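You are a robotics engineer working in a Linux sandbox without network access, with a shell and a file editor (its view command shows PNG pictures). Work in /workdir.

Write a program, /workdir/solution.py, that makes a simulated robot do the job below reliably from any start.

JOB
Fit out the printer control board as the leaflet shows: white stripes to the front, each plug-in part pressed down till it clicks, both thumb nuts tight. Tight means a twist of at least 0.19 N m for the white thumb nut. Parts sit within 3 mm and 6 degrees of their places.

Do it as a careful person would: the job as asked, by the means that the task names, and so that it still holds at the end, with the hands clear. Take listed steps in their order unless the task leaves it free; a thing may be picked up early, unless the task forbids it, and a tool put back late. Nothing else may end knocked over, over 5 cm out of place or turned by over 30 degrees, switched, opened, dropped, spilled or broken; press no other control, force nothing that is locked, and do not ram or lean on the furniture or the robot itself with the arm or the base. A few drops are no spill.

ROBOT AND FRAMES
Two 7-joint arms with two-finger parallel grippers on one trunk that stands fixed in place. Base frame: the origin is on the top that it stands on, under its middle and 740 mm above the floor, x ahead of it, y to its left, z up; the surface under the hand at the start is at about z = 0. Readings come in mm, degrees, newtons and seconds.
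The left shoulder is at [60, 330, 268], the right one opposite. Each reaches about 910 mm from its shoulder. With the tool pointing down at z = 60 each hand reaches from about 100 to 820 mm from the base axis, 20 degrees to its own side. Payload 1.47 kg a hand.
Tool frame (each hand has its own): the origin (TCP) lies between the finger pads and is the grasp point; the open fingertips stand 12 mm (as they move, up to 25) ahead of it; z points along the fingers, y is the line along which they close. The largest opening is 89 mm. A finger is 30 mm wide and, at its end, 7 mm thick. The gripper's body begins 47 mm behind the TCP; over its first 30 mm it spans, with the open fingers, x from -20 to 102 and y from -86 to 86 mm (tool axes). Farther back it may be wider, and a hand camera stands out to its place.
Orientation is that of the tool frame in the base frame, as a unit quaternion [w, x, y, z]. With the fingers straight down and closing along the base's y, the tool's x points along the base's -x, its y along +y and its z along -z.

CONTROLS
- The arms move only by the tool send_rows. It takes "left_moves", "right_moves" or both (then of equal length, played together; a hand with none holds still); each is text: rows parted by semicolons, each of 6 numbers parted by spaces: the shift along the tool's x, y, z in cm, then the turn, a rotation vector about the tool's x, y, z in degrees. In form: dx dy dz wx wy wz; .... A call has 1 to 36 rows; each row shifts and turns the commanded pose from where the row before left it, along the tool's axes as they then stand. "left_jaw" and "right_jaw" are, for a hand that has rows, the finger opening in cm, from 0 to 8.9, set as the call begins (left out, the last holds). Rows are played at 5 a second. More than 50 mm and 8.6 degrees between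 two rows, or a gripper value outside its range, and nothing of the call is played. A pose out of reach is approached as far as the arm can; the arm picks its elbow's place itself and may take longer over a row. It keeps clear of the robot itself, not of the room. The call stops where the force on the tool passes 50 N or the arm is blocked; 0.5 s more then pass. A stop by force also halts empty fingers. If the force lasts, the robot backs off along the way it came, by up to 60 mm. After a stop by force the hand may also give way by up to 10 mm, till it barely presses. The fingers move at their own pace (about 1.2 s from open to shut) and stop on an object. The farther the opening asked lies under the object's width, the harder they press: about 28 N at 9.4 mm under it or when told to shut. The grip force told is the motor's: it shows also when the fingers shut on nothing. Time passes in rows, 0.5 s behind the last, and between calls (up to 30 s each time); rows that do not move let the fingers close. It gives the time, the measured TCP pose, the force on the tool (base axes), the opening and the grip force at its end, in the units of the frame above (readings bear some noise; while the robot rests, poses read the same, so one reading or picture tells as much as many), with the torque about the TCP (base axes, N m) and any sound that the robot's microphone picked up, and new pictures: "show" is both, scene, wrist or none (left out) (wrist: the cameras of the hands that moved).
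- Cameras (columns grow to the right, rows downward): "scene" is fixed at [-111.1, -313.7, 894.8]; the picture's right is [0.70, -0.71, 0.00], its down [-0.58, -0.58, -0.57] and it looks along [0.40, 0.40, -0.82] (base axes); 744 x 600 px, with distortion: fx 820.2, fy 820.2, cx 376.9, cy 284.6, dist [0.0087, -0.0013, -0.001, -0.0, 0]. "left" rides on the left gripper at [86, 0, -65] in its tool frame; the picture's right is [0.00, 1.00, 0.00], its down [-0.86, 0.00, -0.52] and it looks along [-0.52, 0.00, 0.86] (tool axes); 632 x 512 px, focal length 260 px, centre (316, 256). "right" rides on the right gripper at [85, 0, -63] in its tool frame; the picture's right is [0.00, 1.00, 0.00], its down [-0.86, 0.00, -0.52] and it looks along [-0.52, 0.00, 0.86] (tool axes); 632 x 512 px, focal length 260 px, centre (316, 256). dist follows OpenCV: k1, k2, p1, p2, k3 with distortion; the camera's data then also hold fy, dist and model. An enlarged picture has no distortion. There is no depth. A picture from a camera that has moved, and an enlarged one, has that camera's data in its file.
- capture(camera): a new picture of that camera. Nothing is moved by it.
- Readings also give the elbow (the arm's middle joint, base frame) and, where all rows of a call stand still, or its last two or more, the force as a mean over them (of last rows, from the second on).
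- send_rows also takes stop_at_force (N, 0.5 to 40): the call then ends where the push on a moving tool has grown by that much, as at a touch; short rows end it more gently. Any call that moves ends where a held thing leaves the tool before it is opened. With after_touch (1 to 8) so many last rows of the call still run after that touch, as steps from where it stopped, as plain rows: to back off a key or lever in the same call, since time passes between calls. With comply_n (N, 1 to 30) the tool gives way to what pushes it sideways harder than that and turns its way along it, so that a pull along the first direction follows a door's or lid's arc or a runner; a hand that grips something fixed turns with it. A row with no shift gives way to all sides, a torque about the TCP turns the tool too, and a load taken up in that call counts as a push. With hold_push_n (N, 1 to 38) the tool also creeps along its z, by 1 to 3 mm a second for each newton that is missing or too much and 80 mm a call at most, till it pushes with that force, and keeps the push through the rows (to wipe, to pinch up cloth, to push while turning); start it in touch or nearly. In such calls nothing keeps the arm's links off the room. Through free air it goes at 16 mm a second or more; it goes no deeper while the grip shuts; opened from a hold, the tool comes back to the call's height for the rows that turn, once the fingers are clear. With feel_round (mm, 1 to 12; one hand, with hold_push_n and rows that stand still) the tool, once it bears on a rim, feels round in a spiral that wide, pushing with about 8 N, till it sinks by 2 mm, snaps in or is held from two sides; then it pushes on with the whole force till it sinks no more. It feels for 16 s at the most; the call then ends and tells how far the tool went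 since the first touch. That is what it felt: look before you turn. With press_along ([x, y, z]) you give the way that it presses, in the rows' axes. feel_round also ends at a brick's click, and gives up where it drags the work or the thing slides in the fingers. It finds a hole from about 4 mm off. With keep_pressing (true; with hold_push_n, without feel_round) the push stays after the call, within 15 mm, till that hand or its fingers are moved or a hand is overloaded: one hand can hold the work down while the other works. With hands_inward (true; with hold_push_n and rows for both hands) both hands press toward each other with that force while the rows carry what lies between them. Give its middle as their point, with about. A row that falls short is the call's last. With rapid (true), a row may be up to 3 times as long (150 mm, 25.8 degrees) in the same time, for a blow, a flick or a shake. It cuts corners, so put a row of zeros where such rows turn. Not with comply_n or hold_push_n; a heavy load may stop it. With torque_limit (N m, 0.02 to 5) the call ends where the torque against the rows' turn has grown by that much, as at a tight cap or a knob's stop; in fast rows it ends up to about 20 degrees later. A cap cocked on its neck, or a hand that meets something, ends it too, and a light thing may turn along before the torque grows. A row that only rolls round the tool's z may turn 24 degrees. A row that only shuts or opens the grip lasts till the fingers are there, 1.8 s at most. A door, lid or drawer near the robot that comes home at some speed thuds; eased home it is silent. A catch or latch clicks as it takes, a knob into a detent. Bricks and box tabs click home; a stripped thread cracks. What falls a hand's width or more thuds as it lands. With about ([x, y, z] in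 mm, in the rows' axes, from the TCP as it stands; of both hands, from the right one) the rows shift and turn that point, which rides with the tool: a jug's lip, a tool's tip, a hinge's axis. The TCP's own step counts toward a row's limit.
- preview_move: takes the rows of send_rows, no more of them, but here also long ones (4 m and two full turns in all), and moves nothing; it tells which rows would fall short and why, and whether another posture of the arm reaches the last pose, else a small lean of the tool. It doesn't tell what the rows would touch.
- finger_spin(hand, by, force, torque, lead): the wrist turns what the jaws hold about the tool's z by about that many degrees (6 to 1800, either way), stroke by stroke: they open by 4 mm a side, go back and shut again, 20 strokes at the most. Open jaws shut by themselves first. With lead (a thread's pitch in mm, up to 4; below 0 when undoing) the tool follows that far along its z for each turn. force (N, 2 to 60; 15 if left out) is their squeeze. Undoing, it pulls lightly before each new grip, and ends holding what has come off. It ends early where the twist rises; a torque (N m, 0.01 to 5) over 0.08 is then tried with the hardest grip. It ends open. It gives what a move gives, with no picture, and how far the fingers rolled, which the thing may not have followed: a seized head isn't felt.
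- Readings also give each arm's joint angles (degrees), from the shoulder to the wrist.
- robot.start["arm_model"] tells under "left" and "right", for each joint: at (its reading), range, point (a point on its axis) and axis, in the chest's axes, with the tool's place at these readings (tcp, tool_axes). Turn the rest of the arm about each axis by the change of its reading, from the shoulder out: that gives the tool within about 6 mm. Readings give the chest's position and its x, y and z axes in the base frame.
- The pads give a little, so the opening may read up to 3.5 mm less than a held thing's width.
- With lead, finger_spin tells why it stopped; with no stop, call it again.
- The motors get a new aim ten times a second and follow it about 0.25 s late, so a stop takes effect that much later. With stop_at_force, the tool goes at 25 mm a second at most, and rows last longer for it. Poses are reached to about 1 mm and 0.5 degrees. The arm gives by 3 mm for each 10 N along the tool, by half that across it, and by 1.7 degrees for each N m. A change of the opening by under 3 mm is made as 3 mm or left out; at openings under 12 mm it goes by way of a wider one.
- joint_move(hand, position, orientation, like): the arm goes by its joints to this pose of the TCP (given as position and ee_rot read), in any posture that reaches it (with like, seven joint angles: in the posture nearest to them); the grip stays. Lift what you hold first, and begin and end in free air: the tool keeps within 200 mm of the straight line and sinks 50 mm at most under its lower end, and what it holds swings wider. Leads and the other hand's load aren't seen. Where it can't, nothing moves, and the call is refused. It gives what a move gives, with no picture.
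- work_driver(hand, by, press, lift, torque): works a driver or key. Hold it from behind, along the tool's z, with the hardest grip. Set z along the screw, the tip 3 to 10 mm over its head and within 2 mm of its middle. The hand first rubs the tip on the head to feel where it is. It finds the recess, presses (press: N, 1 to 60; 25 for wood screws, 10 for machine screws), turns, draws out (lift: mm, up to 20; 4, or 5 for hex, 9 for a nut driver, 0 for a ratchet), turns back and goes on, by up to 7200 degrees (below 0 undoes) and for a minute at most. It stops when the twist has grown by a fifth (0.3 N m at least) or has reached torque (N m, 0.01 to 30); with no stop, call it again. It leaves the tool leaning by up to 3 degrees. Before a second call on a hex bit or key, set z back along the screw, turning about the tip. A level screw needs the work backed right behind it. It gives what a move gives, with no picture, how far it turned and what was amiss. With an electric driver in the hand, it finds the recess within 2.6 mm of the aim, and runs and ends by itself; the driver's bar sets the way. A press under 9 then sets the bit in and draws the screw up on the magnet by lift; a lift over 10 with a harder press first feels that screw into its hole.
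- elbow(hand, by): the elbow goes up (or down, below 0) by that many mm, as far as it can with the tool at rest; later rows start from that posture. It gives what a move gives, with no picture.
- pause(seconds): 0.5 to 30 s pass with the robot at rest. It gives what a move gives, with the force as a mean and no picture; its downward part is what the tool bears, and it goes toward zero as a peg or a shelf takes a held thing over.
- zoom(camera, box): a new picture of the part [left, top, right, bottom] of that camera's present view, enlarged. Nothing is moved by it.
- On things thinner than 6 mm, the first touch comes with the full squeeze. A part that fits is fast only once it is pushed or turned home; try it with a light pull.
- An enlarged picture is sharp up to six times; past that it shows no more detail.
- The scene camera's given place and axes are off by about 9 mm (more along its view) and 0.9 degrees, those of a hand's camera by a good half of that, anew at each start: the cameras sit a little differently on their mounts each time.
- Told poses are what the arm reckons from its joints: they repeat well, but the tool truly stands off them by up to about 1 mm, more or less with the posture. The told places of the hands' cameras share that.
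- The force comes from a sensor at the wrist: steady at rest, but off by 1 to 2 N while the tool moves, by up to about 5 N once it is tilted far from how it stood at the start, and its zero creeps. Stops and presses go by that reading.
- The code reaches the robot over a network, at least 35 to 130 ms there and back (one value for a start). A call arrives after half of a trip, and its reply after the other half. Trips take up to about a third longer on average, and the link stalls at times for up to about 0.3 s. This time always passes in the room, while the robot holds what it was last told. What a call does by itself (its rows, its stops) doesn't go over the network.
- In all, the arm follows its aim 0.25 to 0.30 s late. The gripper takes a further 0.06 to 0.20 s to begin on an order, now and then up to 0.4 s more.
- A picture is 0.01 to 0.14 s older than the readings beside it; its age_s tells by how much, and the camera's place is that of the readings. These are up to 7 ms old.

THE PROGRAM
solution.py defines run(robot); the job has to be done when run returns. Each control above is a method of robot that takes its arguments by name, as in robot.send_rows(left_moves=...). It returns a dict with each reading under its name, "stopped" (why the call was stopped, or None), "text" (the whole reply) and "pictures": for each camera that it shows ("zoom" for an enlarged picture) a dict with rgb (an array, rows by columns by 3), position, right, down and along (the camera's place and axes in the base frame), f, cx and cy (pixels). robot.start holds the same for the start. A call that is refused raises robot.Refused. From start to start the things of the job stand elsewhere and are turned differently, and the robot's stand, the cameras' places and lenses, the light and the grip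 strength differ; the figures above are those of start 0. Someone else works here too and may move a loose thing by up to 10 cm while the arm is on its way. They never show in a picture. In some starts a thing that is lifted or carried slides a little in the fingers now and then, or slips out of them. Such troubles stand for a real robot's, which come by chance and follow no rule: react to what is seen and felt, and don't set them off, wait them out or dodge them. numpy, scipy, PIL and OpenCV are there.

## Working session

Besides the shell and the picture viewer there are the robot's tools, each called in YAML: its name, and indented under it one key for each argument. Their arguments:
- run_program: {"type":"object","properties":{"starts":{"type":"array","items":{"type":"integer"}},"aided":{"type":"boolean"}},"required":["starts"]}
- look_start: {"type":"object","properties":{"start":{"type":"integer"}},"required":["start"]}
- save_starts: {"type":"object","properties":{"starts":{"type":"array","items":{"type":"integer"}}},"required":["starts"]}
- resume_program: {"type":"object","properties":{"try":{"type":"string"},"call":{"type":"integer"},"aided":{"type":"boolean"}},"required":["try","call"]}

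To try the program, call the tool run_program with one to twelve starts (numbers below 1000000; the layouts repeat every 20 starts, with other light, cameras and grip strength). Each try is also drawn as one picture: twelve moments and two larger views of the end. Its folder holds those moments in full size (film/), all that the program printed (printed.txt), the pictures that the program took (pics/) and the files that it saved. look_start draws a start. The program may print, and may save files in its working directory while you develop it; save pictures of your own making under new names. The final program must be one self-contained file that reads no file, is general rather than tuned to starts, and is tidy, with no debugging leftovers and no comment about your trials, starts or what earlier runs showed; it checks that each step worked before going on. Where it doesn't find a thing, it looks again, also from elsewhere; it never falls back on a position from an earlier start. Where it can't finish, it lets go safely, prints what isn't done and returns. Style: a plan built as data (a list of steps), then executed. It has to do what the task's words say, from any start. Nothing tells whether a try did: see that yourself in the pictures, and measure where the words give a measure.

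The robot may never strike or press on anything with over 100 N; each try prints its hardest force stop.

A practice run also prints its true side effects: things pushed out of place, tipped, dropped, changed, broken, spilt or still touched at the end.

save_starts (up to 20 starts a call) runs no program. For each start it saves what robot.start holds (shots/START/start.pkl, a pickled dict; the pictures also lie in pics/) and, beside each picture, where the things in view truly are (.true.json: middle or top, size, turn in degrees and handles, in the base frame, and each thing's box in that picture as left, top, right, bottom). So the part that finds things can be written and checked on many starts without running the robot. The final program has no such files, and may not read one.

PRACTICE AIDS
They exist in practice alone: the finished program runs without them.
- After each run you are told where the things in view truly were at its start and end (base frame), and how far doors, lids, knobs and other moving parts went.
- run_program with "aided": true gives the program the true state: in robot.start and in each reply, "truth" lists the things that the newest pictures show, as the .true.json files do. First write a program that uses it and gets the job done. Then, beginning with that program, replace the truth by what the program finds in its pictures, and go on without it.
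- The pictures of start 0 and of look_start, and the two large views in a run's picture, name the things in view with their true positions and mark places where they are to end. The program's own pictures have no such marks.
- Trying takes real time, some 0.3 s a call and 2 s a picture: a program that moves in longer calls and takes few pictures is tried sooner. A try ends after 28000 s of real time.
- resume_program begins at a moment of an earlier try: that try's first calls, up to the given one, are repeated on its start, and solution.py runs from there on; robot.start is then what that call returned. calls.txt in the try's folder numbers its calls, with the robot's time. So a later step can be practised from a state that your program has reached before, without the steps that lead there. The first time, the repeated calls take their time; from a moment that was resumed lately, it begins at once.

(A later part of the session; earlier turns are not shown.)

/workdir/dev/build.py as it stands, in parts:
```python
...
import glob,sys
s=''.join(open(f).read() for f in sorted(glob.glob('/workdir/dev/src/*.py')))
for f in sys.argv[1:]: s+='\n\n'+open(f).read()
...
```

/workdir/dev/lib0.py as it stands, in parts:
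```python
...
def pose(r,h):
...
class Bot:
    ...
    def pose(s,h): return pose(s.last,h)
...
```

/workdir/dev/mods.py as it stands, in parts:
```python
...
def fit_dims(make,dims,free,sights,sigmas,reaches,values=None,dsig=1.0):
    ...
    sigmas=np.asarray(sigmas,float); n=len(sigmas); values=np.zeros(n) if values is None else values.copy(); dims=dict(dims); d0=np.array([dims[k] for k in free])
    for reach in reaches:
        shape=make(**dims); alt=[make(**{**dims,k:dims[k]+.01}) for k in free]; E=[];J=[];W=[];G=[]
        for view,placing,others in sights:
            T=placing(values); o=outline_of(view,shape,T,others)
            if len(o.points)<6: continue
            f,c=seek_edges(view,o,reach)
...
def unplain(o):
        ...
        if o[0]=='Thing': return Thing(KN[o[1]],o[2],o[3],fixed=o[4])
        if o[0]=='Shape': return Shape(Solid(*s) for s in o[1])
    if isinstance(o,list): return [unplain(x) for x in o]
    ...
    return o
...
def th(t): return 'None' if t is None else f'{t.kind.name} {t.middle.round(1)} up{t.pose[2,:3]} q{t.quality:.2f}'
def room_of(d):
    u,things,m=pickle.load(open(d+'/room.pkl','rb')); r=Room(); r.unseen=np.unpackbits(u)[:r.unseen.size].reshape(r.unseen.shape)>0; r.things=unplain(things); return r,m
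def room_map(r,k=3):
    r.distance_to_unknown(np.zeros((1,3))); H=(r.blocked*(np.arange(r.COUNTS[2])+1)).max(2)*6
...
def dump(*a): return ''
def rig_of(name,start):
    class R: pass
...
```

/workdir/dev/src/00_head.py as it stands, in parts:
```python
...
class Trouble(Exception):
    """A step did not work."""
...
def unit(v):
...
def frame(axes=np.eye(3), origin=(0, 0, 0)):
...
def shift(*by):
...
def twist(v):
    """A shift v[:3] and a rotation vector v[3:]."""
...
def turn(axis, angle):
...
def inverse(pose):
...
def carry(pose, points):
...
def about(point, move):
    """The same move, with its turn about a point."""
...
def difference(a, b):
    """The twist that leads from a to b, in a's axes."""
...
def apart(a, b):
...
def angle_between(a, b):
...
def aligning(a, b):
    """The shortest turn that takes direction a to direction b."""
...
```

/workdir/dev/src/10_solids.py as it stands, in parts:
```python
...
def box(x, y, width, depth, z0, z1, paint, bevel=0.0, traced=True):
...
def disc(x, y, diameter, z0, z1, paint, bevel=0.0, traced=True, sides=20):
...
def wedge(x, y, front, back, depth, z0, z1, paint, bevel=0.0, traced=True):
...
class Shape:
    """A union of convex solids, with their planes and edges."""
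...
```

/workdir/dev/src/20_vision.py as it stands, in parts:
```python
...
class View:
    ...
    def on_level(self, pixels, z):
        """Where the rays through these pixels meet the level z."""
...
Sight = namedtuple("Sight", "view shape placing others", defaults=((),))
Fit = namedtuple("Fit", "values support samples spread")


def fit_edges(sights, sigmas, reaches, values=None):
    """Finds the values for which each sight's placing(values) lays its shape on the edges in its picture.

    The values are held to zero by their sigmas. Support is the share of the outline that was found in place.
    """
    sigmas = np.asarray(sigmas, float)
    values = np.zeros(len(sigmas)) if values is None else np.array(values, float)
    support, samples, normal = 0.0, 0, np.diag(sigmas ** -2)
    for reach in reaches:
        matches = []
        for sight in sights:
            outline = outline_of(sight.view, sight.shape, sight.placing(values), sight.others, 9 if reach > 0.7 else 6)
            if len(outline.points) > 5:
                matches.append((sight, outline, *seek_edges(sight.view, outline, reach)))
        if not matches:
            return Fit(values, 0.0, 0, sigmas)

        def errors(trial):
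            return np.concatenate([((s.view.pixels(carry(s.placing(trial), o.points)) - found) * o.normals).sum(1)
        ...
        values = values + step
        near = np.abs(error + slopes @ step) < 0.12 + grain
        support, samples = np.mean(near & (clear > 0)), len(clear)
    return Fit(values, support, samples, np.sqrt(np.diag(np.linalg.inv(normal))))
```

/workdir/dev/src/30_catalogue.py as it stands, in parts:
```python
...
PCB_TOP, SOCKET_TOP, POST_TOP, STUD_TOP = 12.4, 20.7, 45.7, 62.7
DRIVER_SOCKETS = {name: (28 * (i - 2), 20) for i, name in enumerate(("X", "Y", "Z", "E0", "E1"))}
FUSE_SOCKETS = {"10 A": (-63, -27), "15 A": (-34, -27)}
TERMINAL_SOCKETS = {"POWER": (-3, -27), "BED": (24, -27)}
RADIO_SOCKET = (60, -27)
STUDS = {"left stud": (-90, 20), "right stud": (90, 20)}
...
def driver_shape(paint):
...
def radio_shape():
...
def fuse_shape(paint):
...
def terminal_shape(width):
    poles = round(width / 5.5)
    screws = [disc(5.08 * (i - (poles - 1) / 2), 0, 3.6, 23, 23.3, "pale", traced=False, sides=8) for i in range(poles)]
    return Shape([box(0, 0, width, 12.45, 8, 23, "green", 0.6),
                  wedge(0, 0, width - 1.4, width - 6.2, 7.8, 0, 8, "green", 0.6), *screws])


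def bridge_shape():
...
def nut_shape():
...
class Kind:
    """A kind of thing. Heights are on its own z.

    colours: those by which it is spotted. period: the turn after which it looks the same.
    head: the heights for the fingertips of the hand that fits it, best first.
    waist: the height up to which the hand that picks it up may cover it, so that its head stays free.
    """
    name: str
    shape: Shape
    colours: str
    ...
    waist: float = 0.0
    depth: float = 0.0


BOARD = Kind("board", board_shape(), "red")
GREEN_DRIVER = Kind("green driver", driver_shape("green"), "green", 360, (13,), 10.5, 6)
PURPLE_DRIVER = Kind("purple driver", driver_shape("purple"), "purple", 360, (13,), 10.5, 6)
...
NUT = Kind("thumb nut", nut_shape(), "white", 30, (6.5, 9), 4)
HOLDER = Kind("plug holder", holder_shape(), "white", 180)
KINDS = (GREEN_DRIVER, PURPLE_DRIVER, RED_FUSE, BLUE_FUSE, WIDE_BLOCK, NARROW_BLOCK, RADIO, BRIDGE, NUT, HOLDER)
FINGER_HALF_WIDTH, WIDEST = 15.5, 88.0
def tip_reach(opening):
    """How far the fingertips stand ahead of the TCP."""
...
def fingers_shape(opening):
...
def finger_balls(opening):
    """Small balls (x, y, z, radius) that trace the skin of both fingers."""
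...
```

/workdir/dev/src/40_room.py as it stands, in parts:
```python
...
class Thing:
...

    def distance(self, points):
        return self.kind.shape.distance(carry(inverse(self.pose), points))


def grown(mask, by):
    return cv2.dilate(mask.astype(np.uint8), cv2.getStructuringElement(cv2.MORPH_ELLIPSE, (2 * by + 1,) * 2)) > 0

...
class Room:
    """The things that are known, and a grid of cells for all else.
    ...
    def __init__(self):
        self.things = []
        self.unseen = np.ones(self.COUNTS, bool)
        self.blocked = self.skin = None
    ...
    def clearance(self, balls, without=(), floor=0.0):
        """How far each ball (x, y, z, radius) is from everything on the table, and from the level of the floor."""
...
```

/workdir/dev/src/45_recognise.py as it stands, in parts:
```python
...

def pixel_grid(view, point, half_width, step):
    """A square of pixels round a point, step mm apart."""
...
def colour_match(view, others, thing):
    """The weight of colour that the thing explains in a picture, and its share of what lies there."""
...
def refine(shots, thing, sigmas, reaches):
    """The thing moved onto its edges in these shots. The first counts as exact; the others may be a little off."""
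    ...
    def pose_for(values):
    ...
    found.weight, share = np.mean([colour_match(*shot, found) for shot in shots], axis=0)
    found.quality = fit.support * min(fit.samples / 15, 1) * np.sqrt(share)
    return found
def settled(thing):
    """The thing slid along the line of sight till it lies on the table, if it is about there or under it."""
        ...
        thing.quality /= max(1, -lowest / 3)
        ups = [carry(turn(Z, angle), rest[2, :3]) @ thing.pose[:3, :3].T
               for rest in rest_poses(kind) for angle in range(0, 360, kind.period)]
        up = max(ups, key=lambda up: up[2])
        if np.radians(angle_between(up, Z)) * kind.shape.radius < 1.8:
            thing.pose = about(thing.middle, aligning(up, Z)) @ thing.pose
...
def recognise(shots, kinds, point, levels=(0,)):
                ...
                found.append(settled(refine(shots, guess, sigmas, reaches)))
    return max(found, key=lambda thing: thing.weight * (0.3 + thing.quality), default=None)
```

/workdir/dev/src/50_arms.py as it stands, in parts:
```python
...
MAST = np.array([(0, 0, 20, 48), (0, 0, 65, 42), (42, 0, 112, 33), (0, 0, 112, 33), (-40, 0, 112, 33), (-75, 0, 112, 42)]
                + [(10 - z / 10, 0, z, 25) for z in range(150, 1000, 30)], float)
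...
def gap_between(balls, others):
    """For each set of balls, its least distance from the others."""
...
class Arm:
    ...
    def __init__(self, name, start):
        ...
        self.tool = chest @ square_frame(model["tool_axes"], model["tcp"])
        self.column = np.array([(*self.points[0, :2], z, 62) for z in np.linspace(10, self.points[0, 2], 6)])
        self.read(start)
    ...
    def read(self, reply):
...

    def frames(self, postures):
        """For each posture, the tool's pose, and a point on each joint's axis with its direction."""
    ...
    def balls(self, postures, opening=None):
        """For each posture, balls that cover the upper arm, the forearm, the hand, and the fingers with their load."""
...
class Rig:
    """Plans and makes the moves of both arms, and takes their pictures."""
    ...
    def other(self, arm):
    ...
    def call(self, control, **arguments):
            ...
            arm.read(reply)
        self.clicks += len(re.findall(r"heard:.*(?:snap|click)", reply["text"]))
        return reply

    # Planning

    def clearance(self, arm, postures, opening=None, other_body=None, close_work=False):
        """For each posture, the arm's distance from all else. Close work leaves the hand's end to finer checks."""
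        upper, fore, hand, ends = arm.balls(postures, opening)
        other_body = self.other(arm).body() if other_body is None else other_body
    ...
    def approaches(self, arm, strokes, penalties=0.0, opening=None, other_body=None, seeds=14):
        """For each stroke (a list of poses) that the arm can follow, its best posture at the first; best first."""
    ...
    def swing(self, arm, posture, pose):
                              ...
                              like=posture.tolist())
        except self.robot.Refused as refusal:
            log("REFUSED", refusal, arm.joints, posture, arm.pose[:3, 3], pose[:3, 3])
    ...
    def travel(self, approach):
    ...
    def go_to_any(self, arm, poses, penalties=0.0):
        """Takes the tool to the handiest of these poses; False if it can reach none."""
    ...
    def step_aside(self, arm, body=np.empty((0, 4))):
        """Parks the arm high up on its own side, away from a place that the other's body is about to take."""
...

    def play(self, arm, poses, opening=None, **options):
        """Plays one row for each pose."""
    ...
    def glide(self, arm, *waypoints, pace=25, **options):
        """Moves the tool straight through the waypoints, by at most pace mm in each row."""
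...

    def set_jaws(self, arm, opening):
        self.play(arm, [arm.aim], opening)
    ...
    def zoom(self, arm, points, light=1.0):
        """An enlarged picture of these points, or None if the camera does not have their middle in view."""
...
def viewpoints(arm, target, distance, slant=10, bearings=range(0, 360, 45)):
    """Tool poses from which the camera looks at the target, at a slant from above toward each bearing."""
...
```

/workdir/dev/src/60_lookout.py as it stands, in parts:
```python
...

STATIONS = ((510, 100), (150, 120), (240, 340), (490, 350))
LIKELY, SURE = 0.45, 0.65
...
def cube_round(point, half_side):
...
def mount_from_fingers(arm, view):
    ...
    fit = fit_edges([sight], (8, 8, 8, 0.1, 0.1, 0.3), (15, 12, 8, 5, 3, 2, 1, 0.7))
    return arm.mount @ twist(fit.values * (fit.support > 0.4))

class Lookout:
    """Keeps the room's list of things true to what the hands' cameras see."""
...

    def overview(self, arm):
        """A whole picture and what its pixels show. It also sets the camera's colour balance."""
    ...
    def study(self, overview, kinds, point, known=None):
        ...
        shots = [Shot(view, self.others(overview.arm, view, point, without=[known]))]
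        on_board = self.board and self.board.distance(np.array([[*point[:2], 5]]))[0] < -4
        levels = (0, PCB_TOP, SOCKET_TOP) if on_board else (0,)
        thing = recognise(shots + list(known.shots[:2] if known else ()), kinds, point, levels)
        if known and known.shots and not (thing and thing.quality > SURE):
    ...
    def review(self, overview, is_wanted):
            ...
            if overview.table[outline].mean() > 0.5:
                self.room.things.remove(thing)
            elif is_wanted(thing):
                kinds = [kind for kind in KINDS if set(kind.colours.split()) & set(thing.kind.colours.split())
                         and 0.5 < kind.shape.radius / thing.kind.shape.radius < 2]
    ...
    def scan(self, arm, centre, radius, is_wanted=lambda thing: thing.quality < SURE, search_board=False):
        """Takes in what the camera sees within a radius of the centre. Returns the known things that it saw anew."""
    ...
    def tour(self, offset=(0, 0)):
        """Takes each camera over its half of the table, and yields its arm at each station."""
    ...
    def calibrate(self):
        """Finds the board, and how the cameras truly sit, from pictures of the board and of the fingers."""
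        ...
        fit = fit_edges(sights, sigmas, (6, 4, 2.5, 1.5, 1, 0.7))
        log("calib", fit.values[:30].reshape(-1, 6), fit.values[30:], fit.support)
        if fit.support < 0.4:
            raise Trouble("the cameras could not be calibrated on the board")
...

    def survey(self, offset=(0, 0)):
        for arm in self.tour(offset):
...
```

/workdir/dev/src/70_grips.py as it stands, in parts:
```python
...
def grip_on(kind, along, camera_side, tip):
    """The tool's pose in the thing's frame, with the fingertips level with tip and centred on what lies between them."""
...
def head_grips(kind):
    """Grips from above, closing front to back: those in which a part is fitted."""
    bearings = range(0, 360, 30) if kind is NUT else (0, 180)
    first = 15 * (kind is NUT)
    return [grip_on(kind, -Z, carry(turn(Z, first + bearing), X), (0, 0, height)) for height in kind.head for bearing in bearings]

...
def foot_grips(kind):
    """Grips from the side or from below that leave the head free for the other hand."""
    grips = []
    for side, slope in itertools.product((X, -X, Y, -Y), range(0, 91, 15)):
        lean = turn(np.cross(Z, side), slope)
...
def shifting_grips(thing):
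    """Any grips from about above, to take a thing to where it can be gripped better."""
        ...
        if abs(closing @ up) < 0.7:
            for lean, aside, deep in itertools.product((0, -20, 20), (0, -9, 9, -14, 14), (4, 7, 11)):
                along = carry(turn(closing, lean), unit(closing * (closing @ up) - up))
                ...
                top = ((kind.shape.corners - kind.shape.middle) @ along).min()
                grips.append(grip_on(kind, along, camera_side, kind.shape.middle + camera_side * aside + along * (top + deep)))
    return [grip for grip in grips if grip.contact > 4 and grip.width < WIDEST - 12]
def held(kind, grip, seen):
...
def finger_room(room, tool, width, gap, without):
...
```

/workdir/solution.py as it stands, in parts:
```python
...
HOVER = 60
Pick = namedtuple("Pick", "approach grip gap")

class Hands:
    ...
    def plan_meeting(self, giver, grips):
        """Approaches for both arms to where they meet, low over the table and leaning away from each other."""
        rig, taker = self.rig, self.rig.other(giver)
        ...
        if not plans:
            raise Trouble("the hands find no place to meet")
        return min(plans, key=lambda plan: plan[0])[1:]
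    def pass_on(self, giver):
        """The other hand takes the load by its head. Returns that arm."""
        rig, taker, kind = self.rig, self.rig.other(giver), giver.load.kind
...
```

```bash
cd /workdir && python3 - <<'E'
import re
def sub(f,a,b,n=1):
    p='dev/src/'+f; s=open(p).read(); assert s.count(a)>=1,(f,a); open(p,'w').write(s.replace(a,b) if n==0 else s.replace(a,b,n))
# vision: per-sight counts
sub('20_vision.py','''Fit = namedtuple("Fit", "values support samples spread")
''','''

class Fit(namedtuple("Fit", "values found sought")):
    """The fitted values and, for each sight, how many samples of its outline were sought and found in place."""

    def support(self, sights=slice(None)):
        return self.found[sights].sum() / max(self.sought[sights].sum(), 15)
''')
sub('20_vision.py','''    The values are held to zero by their sigmas. Support is the share of the outline that was found in place.
''','''    The values are held to zero by their sigmas. Each reach is how far (mm) edges are sought in one round.
''')
sub('20_vision.py','''    support, samples, normal = 0.0, 0, np.diag(sigmas ** -2)
    for reach in reaches:
        matches = []
        for sight in sights:
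''','''    for reach in reaches:
        matches, owners = [], []
        for index, sight in enumerate(sights):
''')
sub('20_vision.py','''outline, reach)))
        if not matches:
            return Fit(values, 0.0, 0, sigmas)
''','''outline, reach)))
                owners += [index] * len(outline.points)
        if not matches:
            return Fit(values, *np.zeros((2, len(sights))))
''')
sub('20_vision.py','''        near = np.abs(error + slopes @ step) < 0.12 + grain
        support, samples = np.mean(near & (clear > 0)), len(clear)
    return Fit(values, support, samples, np.sqrt(np.diag(np.linalg.inv(normal))))

''','''    in_place = (np.abs(error + slopes @ step) < 0.12 + grain) & (clear > 0)
    return Fit(values, np.bincount(owners, in_place, len(sights)), np.bincount(owners, minlength=len(sights)))
''')
sub('20_vision.py','def fit_edges(sights, sigmas, reaches, values=None):','def fit_edges(sights, sigmas, reaches):')
sub('20_vision.py','''    sigmas = np.asarray(sigmas, float)
    values = np.zeros(len(sigmas)) if values is None else np.array(values, float)
''','''    sigmas, values = np.asarray(sigmas, float), np.zeros(len(sigmas))
''')
sub('45_recognise.py','fit.support * min(fit.samples / 15, 1) * np.sqrt(share)','fit.support() * np.sqrt(share)')
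sub('45_recognise.py','''    return max(found, key=lambda thing: thing.weight * (0.3 + thing.quality), default=None)''',
'''    best = max(found, key=Thing.merit, default=None)
    twins = [Thing(best.kind, best.pose @ turn(Z, angle)) for angle in best.kind.twins] if best else []
    found += [settled(refine(shots, twin, (1, 1, 1, 5, 5, 5), (1.2, 0.7, 0.5))) for twin in twins]
    return max(found, key=Thing.merit, default=None)''')
sub('40_room.py','''    def distance(self, points):
        return self.kind.shape.distance(carry(inverse(self.pose), points))
''','''    def distance(self, points):
        return self.kind.shape.distance(carry(inverse(self.pose), points))

    def merit(self):
        return self.weight * (0.3 + self.quality)
''')
sub('40_room.py','''        self.things = []
''','''        self.things, self.last_seen = [], {}
''')
# catalogue
sub('30_catalogue.py','''    screws = [disc(5.08 * (i - (poles - 1) / 2), 0, 3.6, 23, 23.3, "pale", traced=False, sides=8) for i in range(poles)]
    return Shape([box(0, 0, width, 12.45, 8, 23, "green", 0.6),
                  wedge(0, 0, width - 1.4, width - 6.2, 7.8, 0, 8, "green", 0.6), *screws])
''','''    solids = [box(0, 0, width, 12.45, 8.2, 23.1, "green", 0.6), wedge(0, 0, width - 1.7, width - 6.2, 7.7, 0, 8.2, "green", 0.6)]
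    for x in 5.08 * (np.arange(poles) - (poles - 1) / 2):
        solids += [disc(x, 0, 3.6, 23.1, 23.3, "pale", traced=False, sides=8), box(x, -6.23, 3.4, 0.02, 11.8, 17, "black")]
    return Shape(solids)
''')
sub('30_catalogue.py','''    colours: those by which it is spotted. period: the turn after which it looks the same.
    head: the heights for the fingertips of the hand that fits it, best first.
    waist: the height up to which the hand that picks it up may cover it, so that its head stays free.
''','''    colours: those by which it is spotted.
    period: the turn after which it is the same. twins: turns after which it only looks much the same.
    head: the places (x, z) for the fingertips of the hand that fits it, best first.
    waist: the height up to which the hand that picks it up may cover it, so that its head stays free.
    depth: how far it goes into or onto its seat.
''')
sub('30_catalogue.py','''    depth: float = 0.0
''','''    depth: float = 0.0
    twins: tuple = ()
''')
s=open('dev/src/30_catalogue.py').read()
a=s.index('GREEN_DRIVER = '); b=s.index('HOLDER = Kind')
s=s[:a]+'''GREEN_DRIVER = Kind("green driver", driver_shape("green"), "green", 360, ((0, 13),), 10.5, 6)
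PURPLE_DRIVER = Kind("purple driver", driver_shape("purple"), "purple", 360, ((0, 13),), 10.5, 6)
RED_FUSE = Kind("red fuse", fuse_shape("red"), "red", 180, ((0, 13),), 10.5, 6.4)
BLUE_FUSE = Kind("blue fuse", fuse_shape("blue"), "blue", 180, ((0, 13),), 10.5, 6.4)
WIDE_BLOCK = Kind("wide terminal block", terminal_shape(22), "green", 360, ((0, 15.5),), 13, 8.2, (180,))
NARROW_BLOCK = Kind("narrow terminal block", terminal_shape(11.9), "green", 360, ((3.5, 15.5),), 13, 8.2, (90, 180, 270))
RADIO = Kind("radio module", radio_shape(), "blue white", 360, ((0, 7.2), (0, 11)), 8.5, 6)
BRIDGE = Kind("fan bridge", bridge_shape(), "orange", 180, ((0, 6.5), (0, 9.5), (-22, 6.5), (22, 6.5)), 4, STUD_TOP - POST_TOP)
NUT = Kind("thumb nut", nut_shape(), "white", 30, ((0, 6.5), (0, 9)), 4)
'''+s[b:]
open('dev/src/30_catalogue.py','w').write(s)
# arms
sub('50_arms.py','''        self.column = np.array([(*self.points[0, :2], z, 62) for z in np.linspace(10, self.points[0, 2], 6)])''',
'''        self.column = np.array([(*self.points[0, :2], z, 56 if z else 66) for z in np.linspace(0, self.points[0, 2], 7)])''')
sub('50_arms.py','''        self.clicks += len(re.findall(r"heard:.*(?:snap|click)", reply["text"]))
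        return reply
''','''        self.clicks += len(re.findall(r"heard:.*(?:snap|click)", reply["text"]))
        for arm in self.arms:
            if arm.load and arm.opening < 2.5:
                kind, arm.load, arm.aim = arm.load.kind, None, arm.pose
                self.room.last_seen[kind] = arm.pose[:3, 3] * (1, 1, 0)
                raise Trouble(f"the {kind.name} slipped out of the fingers")
        return reply
''')
sub('50_arms.py','''    def set_jaws(self''','''    def back_off(self, arm):
        """Draws the tool back if the hand is close to anything, with its fingers eased if they hold nothing."""
        if self.clearance(arm, arm.joints[None])[0] < 15:
            arm.aim = arm.pose
            if not arm.load:
                self.set_jaws(arm, arm.opening + 4)
            self.glide(arm, arm.pose @ shift(0, 0, -50), pace=8)

    def set_jaws(self''')
# lookout
sub('60_lookout.py','fit.values * (fit.support > 0.4)','fit.values * (fit.support() > 0.4)')
sub('60_lookout.py','fit.values[30:], fit.support)','fit.values[30:], fit.support())')
sub('60_lookout.py','if fit.support < 0.4:','if fit.support() < 0.4:')
sub('60_lookout.py','STATIONS = ((510, 100), (150, 120), (240, 340), (490, 350))','STATIONS = ((480, 100), (150, 120), (240, 340), (490, 350), (660, 130))')
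sub('60_lookout.py','''                self.room.things.remove(thing)
''','''                self.room.things.remove(thing)
                self.room.last_seen[thing.kind] = thing.middle
''')
s=open('dev/src/60_lookout.py').read()
a=s.index('    def survey(self')
s=s[:a]+'''    def survey(self):
        for arm in self.tour():
            self.scan(arm, np.clip(carry(arm.pose, arm.mount[:3, 3]) - X * 30, -260, (400, 260, 0)), 230)

    def circle(self, point):
        """Takes a camera round a point, and yields its arm at each place from which it looks at the point."""
        rig = self.rig
        for slant, bearing in ((12, 0), (28, 180), (28, 90), (28, 270), (35, 0)):
            ranked = [approach for arm in rig.arms if not arm.load for approach in rig.approaches(
                arm, [[pose] for distance in (340, 420) for pose in viewpoints(
                    arm, point, distance, slant, bearing + np.array((-30, 0, 30)))],
                np.repeat((0, 1.5), 3), other_body=rig.other(arm).column)]
            if ranked:
                best = min(ranked, key=lambda approach: approach.cost)
                rig.make_way(best)
                rig.set_jaws(best.arm, WIDEST)
                rig.travel(best)
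                yield best.arm

    def loose(self, kind):
        """The loose things of a kind: first any that lies on the board, then the surest."""
        things = [thing for thing in self.room.things if thing.kind is kind and not thing.fixed and thing.quality > LIKELY]
        return sorted(things, key=lambda thing: -thing.quality - self.is_over_board(thing.middle))

    def find(self, kind, count):
        """The loose things of a kind. While fewer than count are known, it searches, first where one was last seen."""
        places = [self.room.last_seen[kind]] if kind in self.room.last_seen else []
        places += [thing.middle for thing in self.room.things if thing.quality <= LIKELY] + [self.board.middle]
        looks = itertools.chain(*map(self.circle, places), self.tour((-40, -60)), self.tour((50, 110)))
        while len(self.loose(kind)) < count and (arm := next(looks, None)):
            self.scan(arm, arm.wide_view().on_level(arm.wide.centre, 0)[0], 260, search_board=True)
        if not self.loose(kind):
            raise Trouble(f"no {kind.name} is to be found")
        return self.loose(kind)

    def shows_in_place(self, arm, thing):
        view = self.rig.zoom(arm, cube_round(thing.middle, thing.kind.shape.radius * 0.7 + 10))
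        sight = Sight(view, thing.kind.shape, lambda values: inverse(view.pose) @ thing.pose @ twist(values),
                      self.others(arm, view, thing.middle, [thing]))
        fit = fit_edges([sight], (0.7, 0.7, 0.7, 2, 2, 2), (2, 1.2, 0.7, 0.5))
        log(" in place", dump("sights", [(view, sight.shape, sight.placing(fit.values), sight.others)]), fit.values, fit.support())
        return fit.support() > 0.4 and np.linalg.norm(fit.values[:3]) < 2.5

    def find_load(self, arm, helper=None, on_board=False):
        """Finds how the load lies between the flat pads, where it can only slide and turn in their plane.

        Returns its pose as the helper reckons it, and the board's pose as the arm reckons it.
        """
        load, board = arm.load, self.board
        kind, centre, shots = load.kind, carry(arm.pose, load.middle), []
        axes = shift(load.middle) @ aligning(Z, (load.middle - arm.mount[:3, 3]) * (1, 0, 1))
        spots = [(x, 0, 0) for x, _ in STUDS.values()] if kind is BRIDGE else [kind.shape.middle]
        for hand, spot in itertools.product([arm, helper] if helper else [arm], spots):
            point = carry(arm.pose @ load.pose, spot)
            view = self.rig.zoom(hand, cube_round(point - 8 * on_board * Z, min(kind.shape.radius * 0.7, 25) + 7 + 8 * on_board))
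            if view:
                shots.append((hand, view, self.others(hand, view, point), self.others(hand, view, point, [board])))

        def slid(values):
            return arm.pose @ axes @ twist([values[0], 0, values[1], 0, values[2], 0]) @ inverse(axes)

        def board_pose(values):
            return about(centre, twist(values[7:])) @ board.pose

        def placing(hand, view, pose_for):
            return lambda values: (inverse(view.pose) @ shift(arm.pose[:3, 1] * values[3] if hand is arm else values[4:7])
                                   @ pose_for(values))

        def fitted(guess, depth_sigma):
            sights = [Sight(view, kind.shape, placing(hand, view, lambda values: slid(values) @ guess), others)
                      for hand, view, others, _ in shots]
            if on_board:
                sights += [Sight(view, BOARD.shape, placing(hand, view, board_pose), others + [(kind.shape, sight.placing(np.zeros(13)))])
                           for (hand, view, _, others), sight in zip(shots, sights)]
            fit = fit_edges(sights, (3, depth_sigma, 5, 0.4, *[0.7] * 6, 0.2, 0.2, 0.2), (3, 2, 1.2, 0.7, 0.5, 0.4))
            found = Thing(kind, inverse(arm.pose) @ slid(fit.values) @ guess, fit.support(slice(len(shots))))
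            found.weight = sum(colour_match(sight.view, sight.others, Thing(kind, sight.view.pose @ sight.placing(fit.values)))[0]
                               for sight in sights[:len(shots)]) + 1
            found.sights = [(s.view, s.shape, s.placing(fit.values), s.others) for s in sights]  # dev
            return found, fit.values

        tries = [fitted(load.pose @ turn(Z, angle), 3 if helper else 0.25) for angle in (0, *kind.twins * (not on_board))]
        if len(tries) > 1: log("  twins", [(round(t.quality, 2), round(t.weight)) for t, _ in tries])
        found, values = max(tries, key=lambda tried: tried[0].merit())
        if found.quality < 0.6 or abs(values[0]) > 1.5 or abs(values[2]) > 4:
            log("  slid?", values[:3], found.quality)
            tries = [fitted(inverse(arm.pose) @ slid(start) @ found.pose, 3)
                     for start in itertools.product((0, -4, 4), (0, -4, 4), (0, -16, 16))]
            found, values = max(tries, key=lambda tried: tried[0].merit())
        log("  load", dump("sights", found.sights), difference(load.pose, found.pose), values[3:4],
            values[4:7] if helper else values[7:10] if on_board else "", round(found.quality, 2))
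        if found.quality < LIKELY:
            load.quality = 0
            raise Trouble(f"the {kind.name} lies askew in the fingers")
        arm.load = found
        return shift(values[4:7]) @ arm.pose @ found.pose, board_pose(values)
'''
s=s.replace('''        on_board = self.board and self.board.distance(np.array([[*point[:2], 5]]))[0] < -4
        levels = (0, PCB_TOP, SOCKET_TOP) if on_board else (0,)
''','''        levels = (0, PCB_TOP, SOCKET_TOP) if self.board and self.is_over_board(point) else (0,)
''')
s=s.replace('''    def overview(self, arm):''','''    def is_over_board(self, point):
        return self.board.distance(np.array([[*point[:2], 5]]))[0] < -4

    def overview(self, arm):''')
s=s.replace("arm.wide_view().on_level(arm.wide.centre, 0)[0]","arm.gaze()")
s=s.replace("self.scan(arm, np.clip(carry(arm.pose, arm.mount[:3, 3]) - X * 30, -260, (400, 260, 0)), 230)","self.scan(arm, np.clip(carry(arm.pose, arm.mount[:3, 3]) - X * 30, -270, (400, 270, 0)), 230)")
open('dev/src/60_lookout.py','w').write(s)
sub('50_arms.py','''    def frames(self, postures):''','''    def gaze(self):
        """The point of the table that the camera looks at."""
        camera = self.pose @ self.mount
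        return camera[:3, 3] - camera[:3, 2] * camera[2, 3] / camera[2, 2]

    def frames(self, postures):''')
sub('50_arms.py','''    def play(self, arm''','''    def make_way(self, approach):
        self.step_aside(self.other(approach.arm), approach.arm.body(approach.posture))

    def play(self, arm''')
# grips
sub('70_grips.py','''    bearings = range(0, 360, 30) if kind is NUT else (0, 180)
    first = 15 * (kind is NUT)
    return [grip_on(kind, -Z, carry(turn(Z, first + bearing), X), (0, 0, height)) for height in kind.head for bearing in bearings]''',
'''    return [grip_on(kind, -Z, carry(turn(Z, bearing), X), (x, 0, z))
            for x, z in kind.head for bearing in range(0, 360, min(kind.period, 180))]''')
sub('70_grips.py','(0, -9, 9, -14, 14), (4, 7, 11)):','(0, -0.55, 0.55, -0.85, 0.85), (4, 7, 11)):')
sub('70_grips.py','''                grips.append(grip_on(kind, along, camera_side, kind.shape.middle + camera_side * aside + along * (top + deep)))''',
'''                tip = kind.shape.middle + camera_side * aside * kind.shape.radius + along * (top + deep)
                grips.append(grip_on(kind, along, camera_side, tip))''')
E
cat > dev/src/75_hands.py <<'E'


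# ---------------------------------------------------------------- picking up, passing on and putting down

HOVER = 60
Pick = namedtuple("Pick", "approach grip gap")


class Hands:
    """Picks things up, passes them from hand to hand and puts them down."""

    def __init__(self, rig, lookout):
        self.rig, self.lookout, self.room = rig, lookout, rig.room
        self.misses = 0

    def plan_pick(self, thing, grips, arms, from_here=False):
        """The best of the grips for which there is room, or None. After misses it also tries others."""
        options = []
        for rank, grip in enumerate(grips):
            tool = thing.pose @ grip.tool
            lean = angle_between(tool[:3, 2], -Z)
            if lean > 42 or (from_here and apart(arms[0].pose, tool)[1] > 35):
                continue
            for gap in (6, 3):
                if finger_room(self.room, tool, grip.width, gap, [thing]) > 1.5:
                    cost = lean / 20 + 40 / grip.contact + 6 / gap + rank / len(grips) + self.misses * self.rig.random.random()
                    options.append((cost, tool, grip, gap))
                    break
        options.sort(key=lambda option: option[0])
        for first in range(0, len(options), 12):
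            costs, tools, fitting, gaps = zip(*options[first:first + 12])
            strokes = [[tool @ shift(0, 0, -HOVER), tool] for tool in tools]
            opening = max(grip.width for grip in fitting) + 12
            ranked = [approach for arm in arms for approach in self.rig.approaches(
                arm, strokes, costs, opening, self.rig.other(arm).column, 1 if from_here else 14)]
            if ranked:
                best = min(ranked, key=lambda approach: approach.cost)
                return Pick(best, fitting[best.choice], gaps[best.choice])
        return None

    def pick(self, thing, grips):
        """Takes the thing in one of these grips. False if there is no room for any."""
        rig, name = self.rig, thing.kind.name
        plan = self.plan_pick(thing, grips, rig.arms)
        if not plan:
            return False
        arm, kind = plan.approach.arm, thing.kind
        rig.make_way(plan.approach)
        rig.set_jaws(arm, plan.grip.width + 2 * plan.gap)
        rig.travel(plan.approach)
        seen = self.lookout.scan(arm, thing.middle, 60, lambda other: other is thing or other.quality < SURE, True)
        if thing not in seen:
            thing.quality, self.room.last_seen[kind] = 0, thing.middle
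        plan = thing.quality and thing.kind is kind and self.plan_pick(thing, grips, [arm], from_here=True)
        if not plan:
            raise Trouble(f"the {name} does not lie where and as it did")
        (above, tool), grip = plan.approach.poses, plan.grip
        log("pick", arm.name, difference(np.eye(4), grip.tool), np.round(grip[1:], 1), plan.gap)
        rig.glide(arm, above, tool @ shift(0, 0, -22), opening=grip.width + 2 * plan.gap)
        rig.glide(arm, tool, pace=4, stop_at_force=7)
        if apart(arm.pose, tool)[0] > 2:
            raise Trouble(f"the fingers met something on their way to the {name}")
        rig.set_jaws(arm, 0)
        log(" closed", arm.opening, arm.force, difference(tool, arm.pose))
        if abs(arm.opening - grip.width) > 2:
            rig.set_jaws(arm, grip.width + 2 * plan.gap)
            raise Trouble(f"the fingers did not get a proper hold of the {name}")
        self.room.things.remove(thing)
        arm.load = held(kind, grip, inverse(arm.pose) @ thing.pose)
        rig.glide(arm, above, pace=12)
        self.lookout.find_load(arm)
        return True

    def pick_up(self, kind, count):
        """Picks up a thing of this kind: by its head or its foot or, where more looks find no room for that, anyhow."""
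        things, grips = self.lookout.find(kind, count), head_grips(kind) + foot_grips(kind)
        thing = things[0]
        if self.pick(thing, grips):
            return
        for arm in itertools.islice(self.lookout.circle(thing.middle), 3):
            self.lookout.scan(arm, thing.middle, 60, lambda other: True)
            if thing not in self.lookout.loose(kind) or self.pick(thing, grips):
                return
        if not self.pick(thing, shifting_grips(thing)) and not any(self.pick(other, grips) for other in things[1:]):
            raise Trouble(f"there is no room for the fingers at the {kind.name}")

    def free_places(self, radius):
        """Places (cost, x, y) in front of the robot where a thing of this radius would lie well clear of all else."""
        places = np.array([(x, y, 12, 0) for x in range(170, 461, 25) for y in range(-300, 301, 25)], float)
        free = np.minimum(self.room.clearance(places, floor=-100) - radius, gap_between(places[:, None], np.concatenate(
            [MAST[:3]] + [arm.column[:1] for arm in self.rig.arms])) - 110)
        costs = np.linalg.norm(places[:, :2] - (290, 0), axis=1) / 100 - np.minimum(free, 45) / 8
        return sorted((cost, x, y) for cost, (x, y), gap in zip(costs, places[:, :2], free) if gap > 12)

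    def put_down(self, arm):
        """Lays the load on a free spot, turned so that it can be picked up well."""
        rig, load = self.rig, arm.load
        kind, back = load.kind, -load.pose[2, :3]
        up = max(rest_ups(kind), key=lambda up: up @ back)
        lying = aligning(up if angle_between(up, back) < 40 else back, Z) @ shift(-kind.shape.middle)
        hand = carry(lying @ inverse(load.pose), finger_balls(arm.opening)[:, :3])
        lying = shift(0, 0, 0.3 - min(carry(lying, kind.shape.corners)[:, 2].min(), hand[:, 2].min() - 1)) @ lying
        places = self.free_places(min(kind.shape.radius, 30))[:24:2]
        poses = [(cost, shift(x, y, 0) @ turn(Z, yaw) @ lying) for cost, x, y in places for yaw in range(0, 360, 45)]
        poses = [(cost, pose) for cost, pose in poses
                 if self.room.clearance(np.c_[carry(pose, kind.shape.corners), np.zeros(len(kind.shape.corners))], floor=-100).min() > 12]
        strokes = [[shift(0, 0, HOVER) @ pose @ inverse(load.pose), pose @ inverse(load.pose)] for _, pose in poses]
        ranked = poses and rig.approaches(arm, strokes, [cost for cost, _ in poses], other_body=rig.other(arm).column, seeds=6)
        if not ranked:
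            raise Trouble(f"there is no free spot for the {kind.name}")
        handy = (approach for approach in ranked[:10]
                 if self.plan_pick(Thing(kind, poses[approach.choice][1]), head_grips(kind) + foot_grips(kind), rig.arms))
        approach = next(handy, ranked[0])
        log("put down", arm.name, poses[approach.choice][1][:3, 3])
        rig.make_way(approach)
        rig.travel(approach)
        rig.glide(arm, shift(0, 0, 18) @ approach.poses[1], pace=12)
        rig.glide(arm, shift(0, 0, -1.5) @ approach.poses[1], pace=2, stop_at_force=4)
        self.let_go(arm, Thing(kind, arm.pose @ load.pose, SURE - 0.1), 6)

    def let_go(self, arm, thing, gap):
        arm.load = None
        self.room.things.append(thing)
        self.rig.set_jaws(arm, arm.opening + 2 * gap)
        self.rig.glide(arm, arm.aim @ shift(0, 0, -HOVER), pace=12)

    def plan_meeting(self, giver, grips):
        """Approaches for both arms to where they meet, low over the table and leaning away from each other."""
        rig, taker = self.rig, self.rig.other(giver)
        hold = inverse(giver.load.pose)
        middle = giver.load.kind.shape.middle
        to_giver = -hold[:3, 2]
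        toward = unit(Z - to_giver)
        up = unit(Z + to_giver) if to_giver[2] > -0.9 else hold[:3, 0]
        up = unit(up - toward * (up @ toward))
        axes = frame(np.array([np.cross(toward, up), toward, up]))
        side = np.sign(taker.points[0, 1])
        places = [(x, y, z) for x in (170, 230, 300) for y in (-60, 0, 60) for z in (85, 130)]
        ground = self.room.clearance(np.array([(x, y, 30, 0) for x, y, _ in places], float), floor=-100)
        options = [(z / 45 - min(free, 70) / 25 + abs(yaw) / 40,
                    shift(x, y, z) @ turn(Z, 90 - 90 * side + yaw) @ turn(X, tilt) @ axes @ shift(-middle))
                   for (x, y, z), free in zip(places, ground) for yaw in (-25, 0, 25) for tilt in (0, -12)]
        options = sorted(options, key=lambda option: option[0])[:40]
        offers = rig.approaches(giver, [[part @ hold, part @ hold @ shift(0, 0, -45)] for _, part in options],
                                [cost for cost, _ in options], other_body=taker.column, seeds=8)
        plans = []
        for offer in offers[:8]:
            part = options[offer.choice][1]
            strokes = [[part @ grip.tool @ shift(0, 0, -45), part @ grip.tool] for grip in grips]
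            low_camera = [1.0 * (stroke[0][2, 0] < 0) for stroke in strokes]
            body = np.concatenate([giver.column] + [balls[0] for balls in giver.balls(offer.posture[None])[:3]])
            for reach in rig.approaches(taker, strokes, low_camera, grips[0].width + 14, body)[:1]:
                plans.append((offer.cost + reach.cost, offer, reach))
        if not plans:
            raise Trouble("the hands find no place to meet")
        return min(plans, key=lambda plan: plan[0])[1:]

    def pass_on(self, giver):
        """The other hand takes the load by its head."""
        rig, taker, kind = self.rig, self.rig.other(giver), giver.load.kind
        grips = free_head_grips(giver)
        offer, reach = self.plan_meeting(giver, grips)
        log("meet", round(offer.cost, 1), offer.poses[0][:3, 3], offer.poses[0][:3, 2], round(reach.cost, 1), reach.choice)
        rig.make_way(offer)
        rig.travel(offer)
        rig.set_jaws(taker, grips[reach.choice].width + 14)
        rig.travel(reach)
        part = self.lookout.find_load(giver, taker)[0]
        grip = min(free_head_grips(giver), key=lambda grip: apart(reach.poses[1], part @ grip.tool)[1], default=None)
        if not grip or apart(reach.poses[1], part @ grip.tool)[1] > 25:
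            raise Trouble(f"the {kind.name} lies otherwise in the fingers than it seemed")
        tool = part @ grip.tool
        rig.glide(taker, tool @ shift(0, 0, -20))
        rig.glide(taker, tool, pace=4, stop_at_force=5)
        if apart(taker.pose, tool)[0] > 2.5:
            raise Trouble(f"the fingers met something on their way to the {kind.name}")
        rig.set_jaws(taker, 0)
        log(" closed", taker.opening, round(grip.width, 1), taker.force, giver.force, difference(tool, taker.pose))
        if abs(taker.opening - grip.width) > 2:
            rig.set_jaws(taker, grip.width + 14)
            raise Trouble(f"the fingers did not get a proper hold of the {kind.name}")
        taker.load, giver.load = held(kind, grip, inverse(taker.pose) @ part), None
        rig.set_jaws(giver, giver.opening + 14)
        rig.glide(giver, giver.aim @ shift(0, 0, -45), pace=12)
        self.lookout.find_load(taker, giver)
E
cat >> dev/src/70_grips.py <<'E'


def free_head_grips(giver):
    """The grips in which the other hand could take the giver's load by its head."""
    kind, fingers, grips = giver.load.kind, fingers_shape(giver.opening), []
    for grip, raised in itertools.product(head_grips(kind), (0, 1.5)):
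        tool = giver.load.pose @ grip.tool @ shift(0, 0, -raised)
        points = np.concatenate([carry(tool, finger_balls(grip.width + wider)[:, :3]) for wider in (0, 7, 14)])
        if angle_between(tool[:3, 2], Z) > 75 and tool[0, 2] > -0.3 and fingers.distance(points).min() > 1.8:
            grips.append(grip._replace(tool=grip.tool @ shift(0, 0, -raised)))
    return [grip for grip in grips if apart(grip.tool, grips[0].tool)[0] < 0.5]
E
python3 - <<'E'
def sub(f,a,b,n=1):
    p='/workdir/dev/src/'+f; s=open(p).read(); assert s.count(a)>=1,(f,a); open(p,'w').write(s.replace(a,b,n))
sub('45_recognise.py','''def pixel_grid(''','''def rest_ups(kind):
    """The directions in the kind's own frame that can point up while it rests."""
    return [carry(turn(Z, angle), rest[2, :3]) for rest in rest_poses(kind) for angle in range(0, 360, kind.period)]


def pixel_grid(''')
sub('45_recognise.py','''        ups = [carry(turn(Z, angle), rest[2, :3]) @ thing.pose[:3, :3].T
               for rest in rest_poses(kind) for angle in range(0, 360, kind.period)]
        up = max(ups, key=lambda up: up[2])
''','''        up = max(rest_ups(kind) @ thing.pose[:3, :3].T, key=lambda up: up[2])
''')
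sub('70_grips.py','''    for side, slope in itertools.product((X, -X, Y, -Y), range(0, 91, 15)):''','''    for side, slope in itertools.product((X, -X, Y, -Y), range(0, 91 * bool(kind.waist), 15)):''')
sub('30_catalogue.py','(22, 6.5)), 4, STUD_TOP','(22, 6.5)), 0, STUD_TOP')
E
cat > dev/src/80_fitting.py <<'E'


# ---------------------------------------------------------------- fitting

class Fitter:
    """Fits one part at a time, and starts over from how things stand whenever something goes wrong."""

    def __init__(self, robot):
        self.rig = Rig(robot)
        self.room, self.lookout = self.rig.room, Lookout(self.rig)
        self.hands = Hands(self.rig, self.lookout)

    def holder(self):
        return next((arm for arm in self.rig.arms if arm.load), None)

    def plan_seating(self, arm, seat):
        """An approach to a seat on the board, and the seat as the load is to be turned; None if the grip will not do."""
        kind, board, hold = arm.load.kind, self.lookout.board, inverse(arm.load.pose)
        seats = [seat @ turn(Z, angle) for angle in range(0, 360, kind.period)]
        if angle_between(hold[:3, 2], -Z) > (3 if kind is NUT else 20):
            return None
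        seats = [seat for seat in seats if finger_room(self.room, board.pose @ seat @ hold, arm.opening, 2.5, []) > -0.5]
        strokes = [[board.pose @ seat @ shift(0, 0, height) @ hold for height in (kind.depth + 55, 0)] for seat in seats]
        ranked = seats and self.rig.approaches(arm, strokes, other_body=self.rig.other(arm).column)
        return (ranked[0], seats[ranked[0].choice]) if ranked else None

    def fetch(self, kind, count, seat):
        """Brings a part of this kind to just over its seat. Returns the arm, and the seat as that arm reckons it."""
        for _ in range(8):
            arm = self.holder()
            usable = arm and arm.load.kind is kind and arm.load.quality > 0
            plan = usable and self.plan_seating(arm, seat)
            if plan:
                approach, seat = plan
                self.rig.make_way(approach)
                self.rig.travel(approach)
                self.rig.glide(arm, shift(0, 0, kind.depth + 16) @ approach.poses[1], pace=12)
                self.rig.glide(arm, shift(0, 0, kind.depth + 6) @ approach.poses[1], pace=4, stop_at_force=5)
                return arm, self.lookout.find_load(arm, on_board=True)[1] @ seat
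            if not arm:
                self.hands.pick_up(kind, count)
            elif usable and free_head_grips(arm):
                self.hands.pass_on(arm)
            else:
                self.hands.put_down(arm)
        raise Trouble(f"no good hold of a {kind.name} was to be had")

    def enter(self, arm, seat):
        """Lowers the load till it has entered its seat, and feels for the opening where it lands beside it."""
        rig, kind = self.rig, arm.load.kind

        def at(height):
            return seat @ shift(0, 0, height) @ inverse(arm.load.pose)

        def off():
            return difference(seat, arm.pose @ arm.load.pose)

        for attempt in range(4):
            rig.glide(arm, at(kind.depth + 2.5), pace=3)
            log(" above", off())
            free = arm.force[2]
            rig.glide(arm, at(kind.depth - 3), pace=1.2)
            log(" in?", off(), arm.force)
            if arm.force[2] - free < 2.5:
                return
            if attempt:
                rig.play(arm, [arm.aim] * 2, hold_push_n=9, feel_round=2.5)
                log(" felt", off(), arm.force)
                if off()[2] < kind.depth - 2:
                    return
            rig.glide(arm, shift(0, 0, 8) @ arm.pose)
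            self.lookout.find_load(arm, on_board=True)
        raise Trouble(f"the {kind.name} does not go in")

    def press(self, arm, limit, free):
        """Pushes down, giving way sideways, till it clicks or the force (N) reaches the limit; then eases off."""
        rig, clicks = self.rig, self.rig.clicks
        for _ in range(16):
            push = arm.force - free
            if push[2] > limit or rig.clicks > clicks:
                break
            rig.play(arm, [shift(*push[:2] * 0.15, -2) @ arm.aim])
        log(" pressed", arm.force)
        rig.glide(arm, shift((arm.force - free) * (0.15, 0.15, 0.3)) @ arm.aim)

    def press_top(self, arm, thing):
        """Presses on a part with the shut fingers."""
        rig, opening = self.rig, arm.opening
        top = carry(thing.pose, thing.kind.shape.middle * (1, 1, 0) + Z * thing.kind.shape.high[2])
        tool = frame(arm.aim[:3, :3], top) @ shift(0, 0, -tip_reach(0))
        rig.glide(arm, shift(0, 0, 25) @ tool, opening=0)
        rig.set_jaws(arm, 0)
        free = arm.force
        rig.glide(arm, tool, pace=3, stop_at_force=4)
        self.press(arm, 34, free)
        rig.glide(arm, shift(0, 0, HOVER) @ tool, pace=12)
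        rig.set_jaws(arm, opening)

    def leave(self, arm, seat):
        """Lets go of the load at its seat, and returns it."""
        thing = Thing(arm.load.kind, seat)
        log(" left at", difference(seat, arm.pose @ arm.load.pose), arm.force)
        self.hands.let_go(arm, thing, 4 if finger_room(self.room, arm.pose, arm.opening, 4, []) > 0.5 else 2)
        return thing

    def confirm(self, arm, thing):
        if not self.lookout.shows_in_place(arm, thing):
            raise Trouble(f"the {thing.kind.name} does not show in its place")
        thing.fixed = True

    def plug(self, kind, count, place):
        arm, seat = self.fetch(kind, count, shift(*place, SOCKET_TOP - kind.depth))
        free, clicks = arm.force, self.rig.clicks
        self.enter(arm, seat)
        if self.rig.clicks == clicks:
            self.press(arm, 30, free)
        thing = self.leave(arm, seat)
        if self.rig.clicks == clicks:
            self.press_top(arm, thing)
        if self.rig.clicks == clicks:
            raise Trouble(f"the {kind.name} did not click")
        self.confirm(arm, thing)

    def lay(self, kind, count, place):
        arm, seat = self.fetch(kind, count, shift(*place, POST_TOP))
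        free = arm.force
        self.enter(arm, seat)
        self.rig.glide(arm, shift(0, 0, 5 - kind.depth) @ arm.aim, pace=2, stop_at_force=6)
        self.press(arm, 4, free)
        self.confirm(arm, self.leave(arm, seat))

    def screw(self, kind, count, place):
        raise Trouble("todo")

    def recover(self):
        """After a mishap: notes what the hands have lost, and draws them clear."""
        self.hands.misses += 1
        for _ in range(3):
            try:
                self.rig.call("pause", seconds=1)
                for arm in sorted(self.rig.arms, key=lambda arm: bool(arm.load)):
                    self.rig.back_off(arm)
                return
            except Trouble:
                continue

    def persist(self, action, *arguments, attempts=8):
        self.hands.misses = 0
        for left in reversed(range(attempts)):
            try:
                return action(*arguments)
            except (Trouble, self.rig.robot.Refused):
                self.recover()
                if not left:
                    raise

    def withdraw(self):
        """Puts down what is held, and parks both arms."""
        while arm := self.holder():
            self.hands.put_down(arm)
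        for arm in self.rig.arms:
            self.rig.step_aside(arm)
E
cat > dev/src/90_plan.py <<'E'


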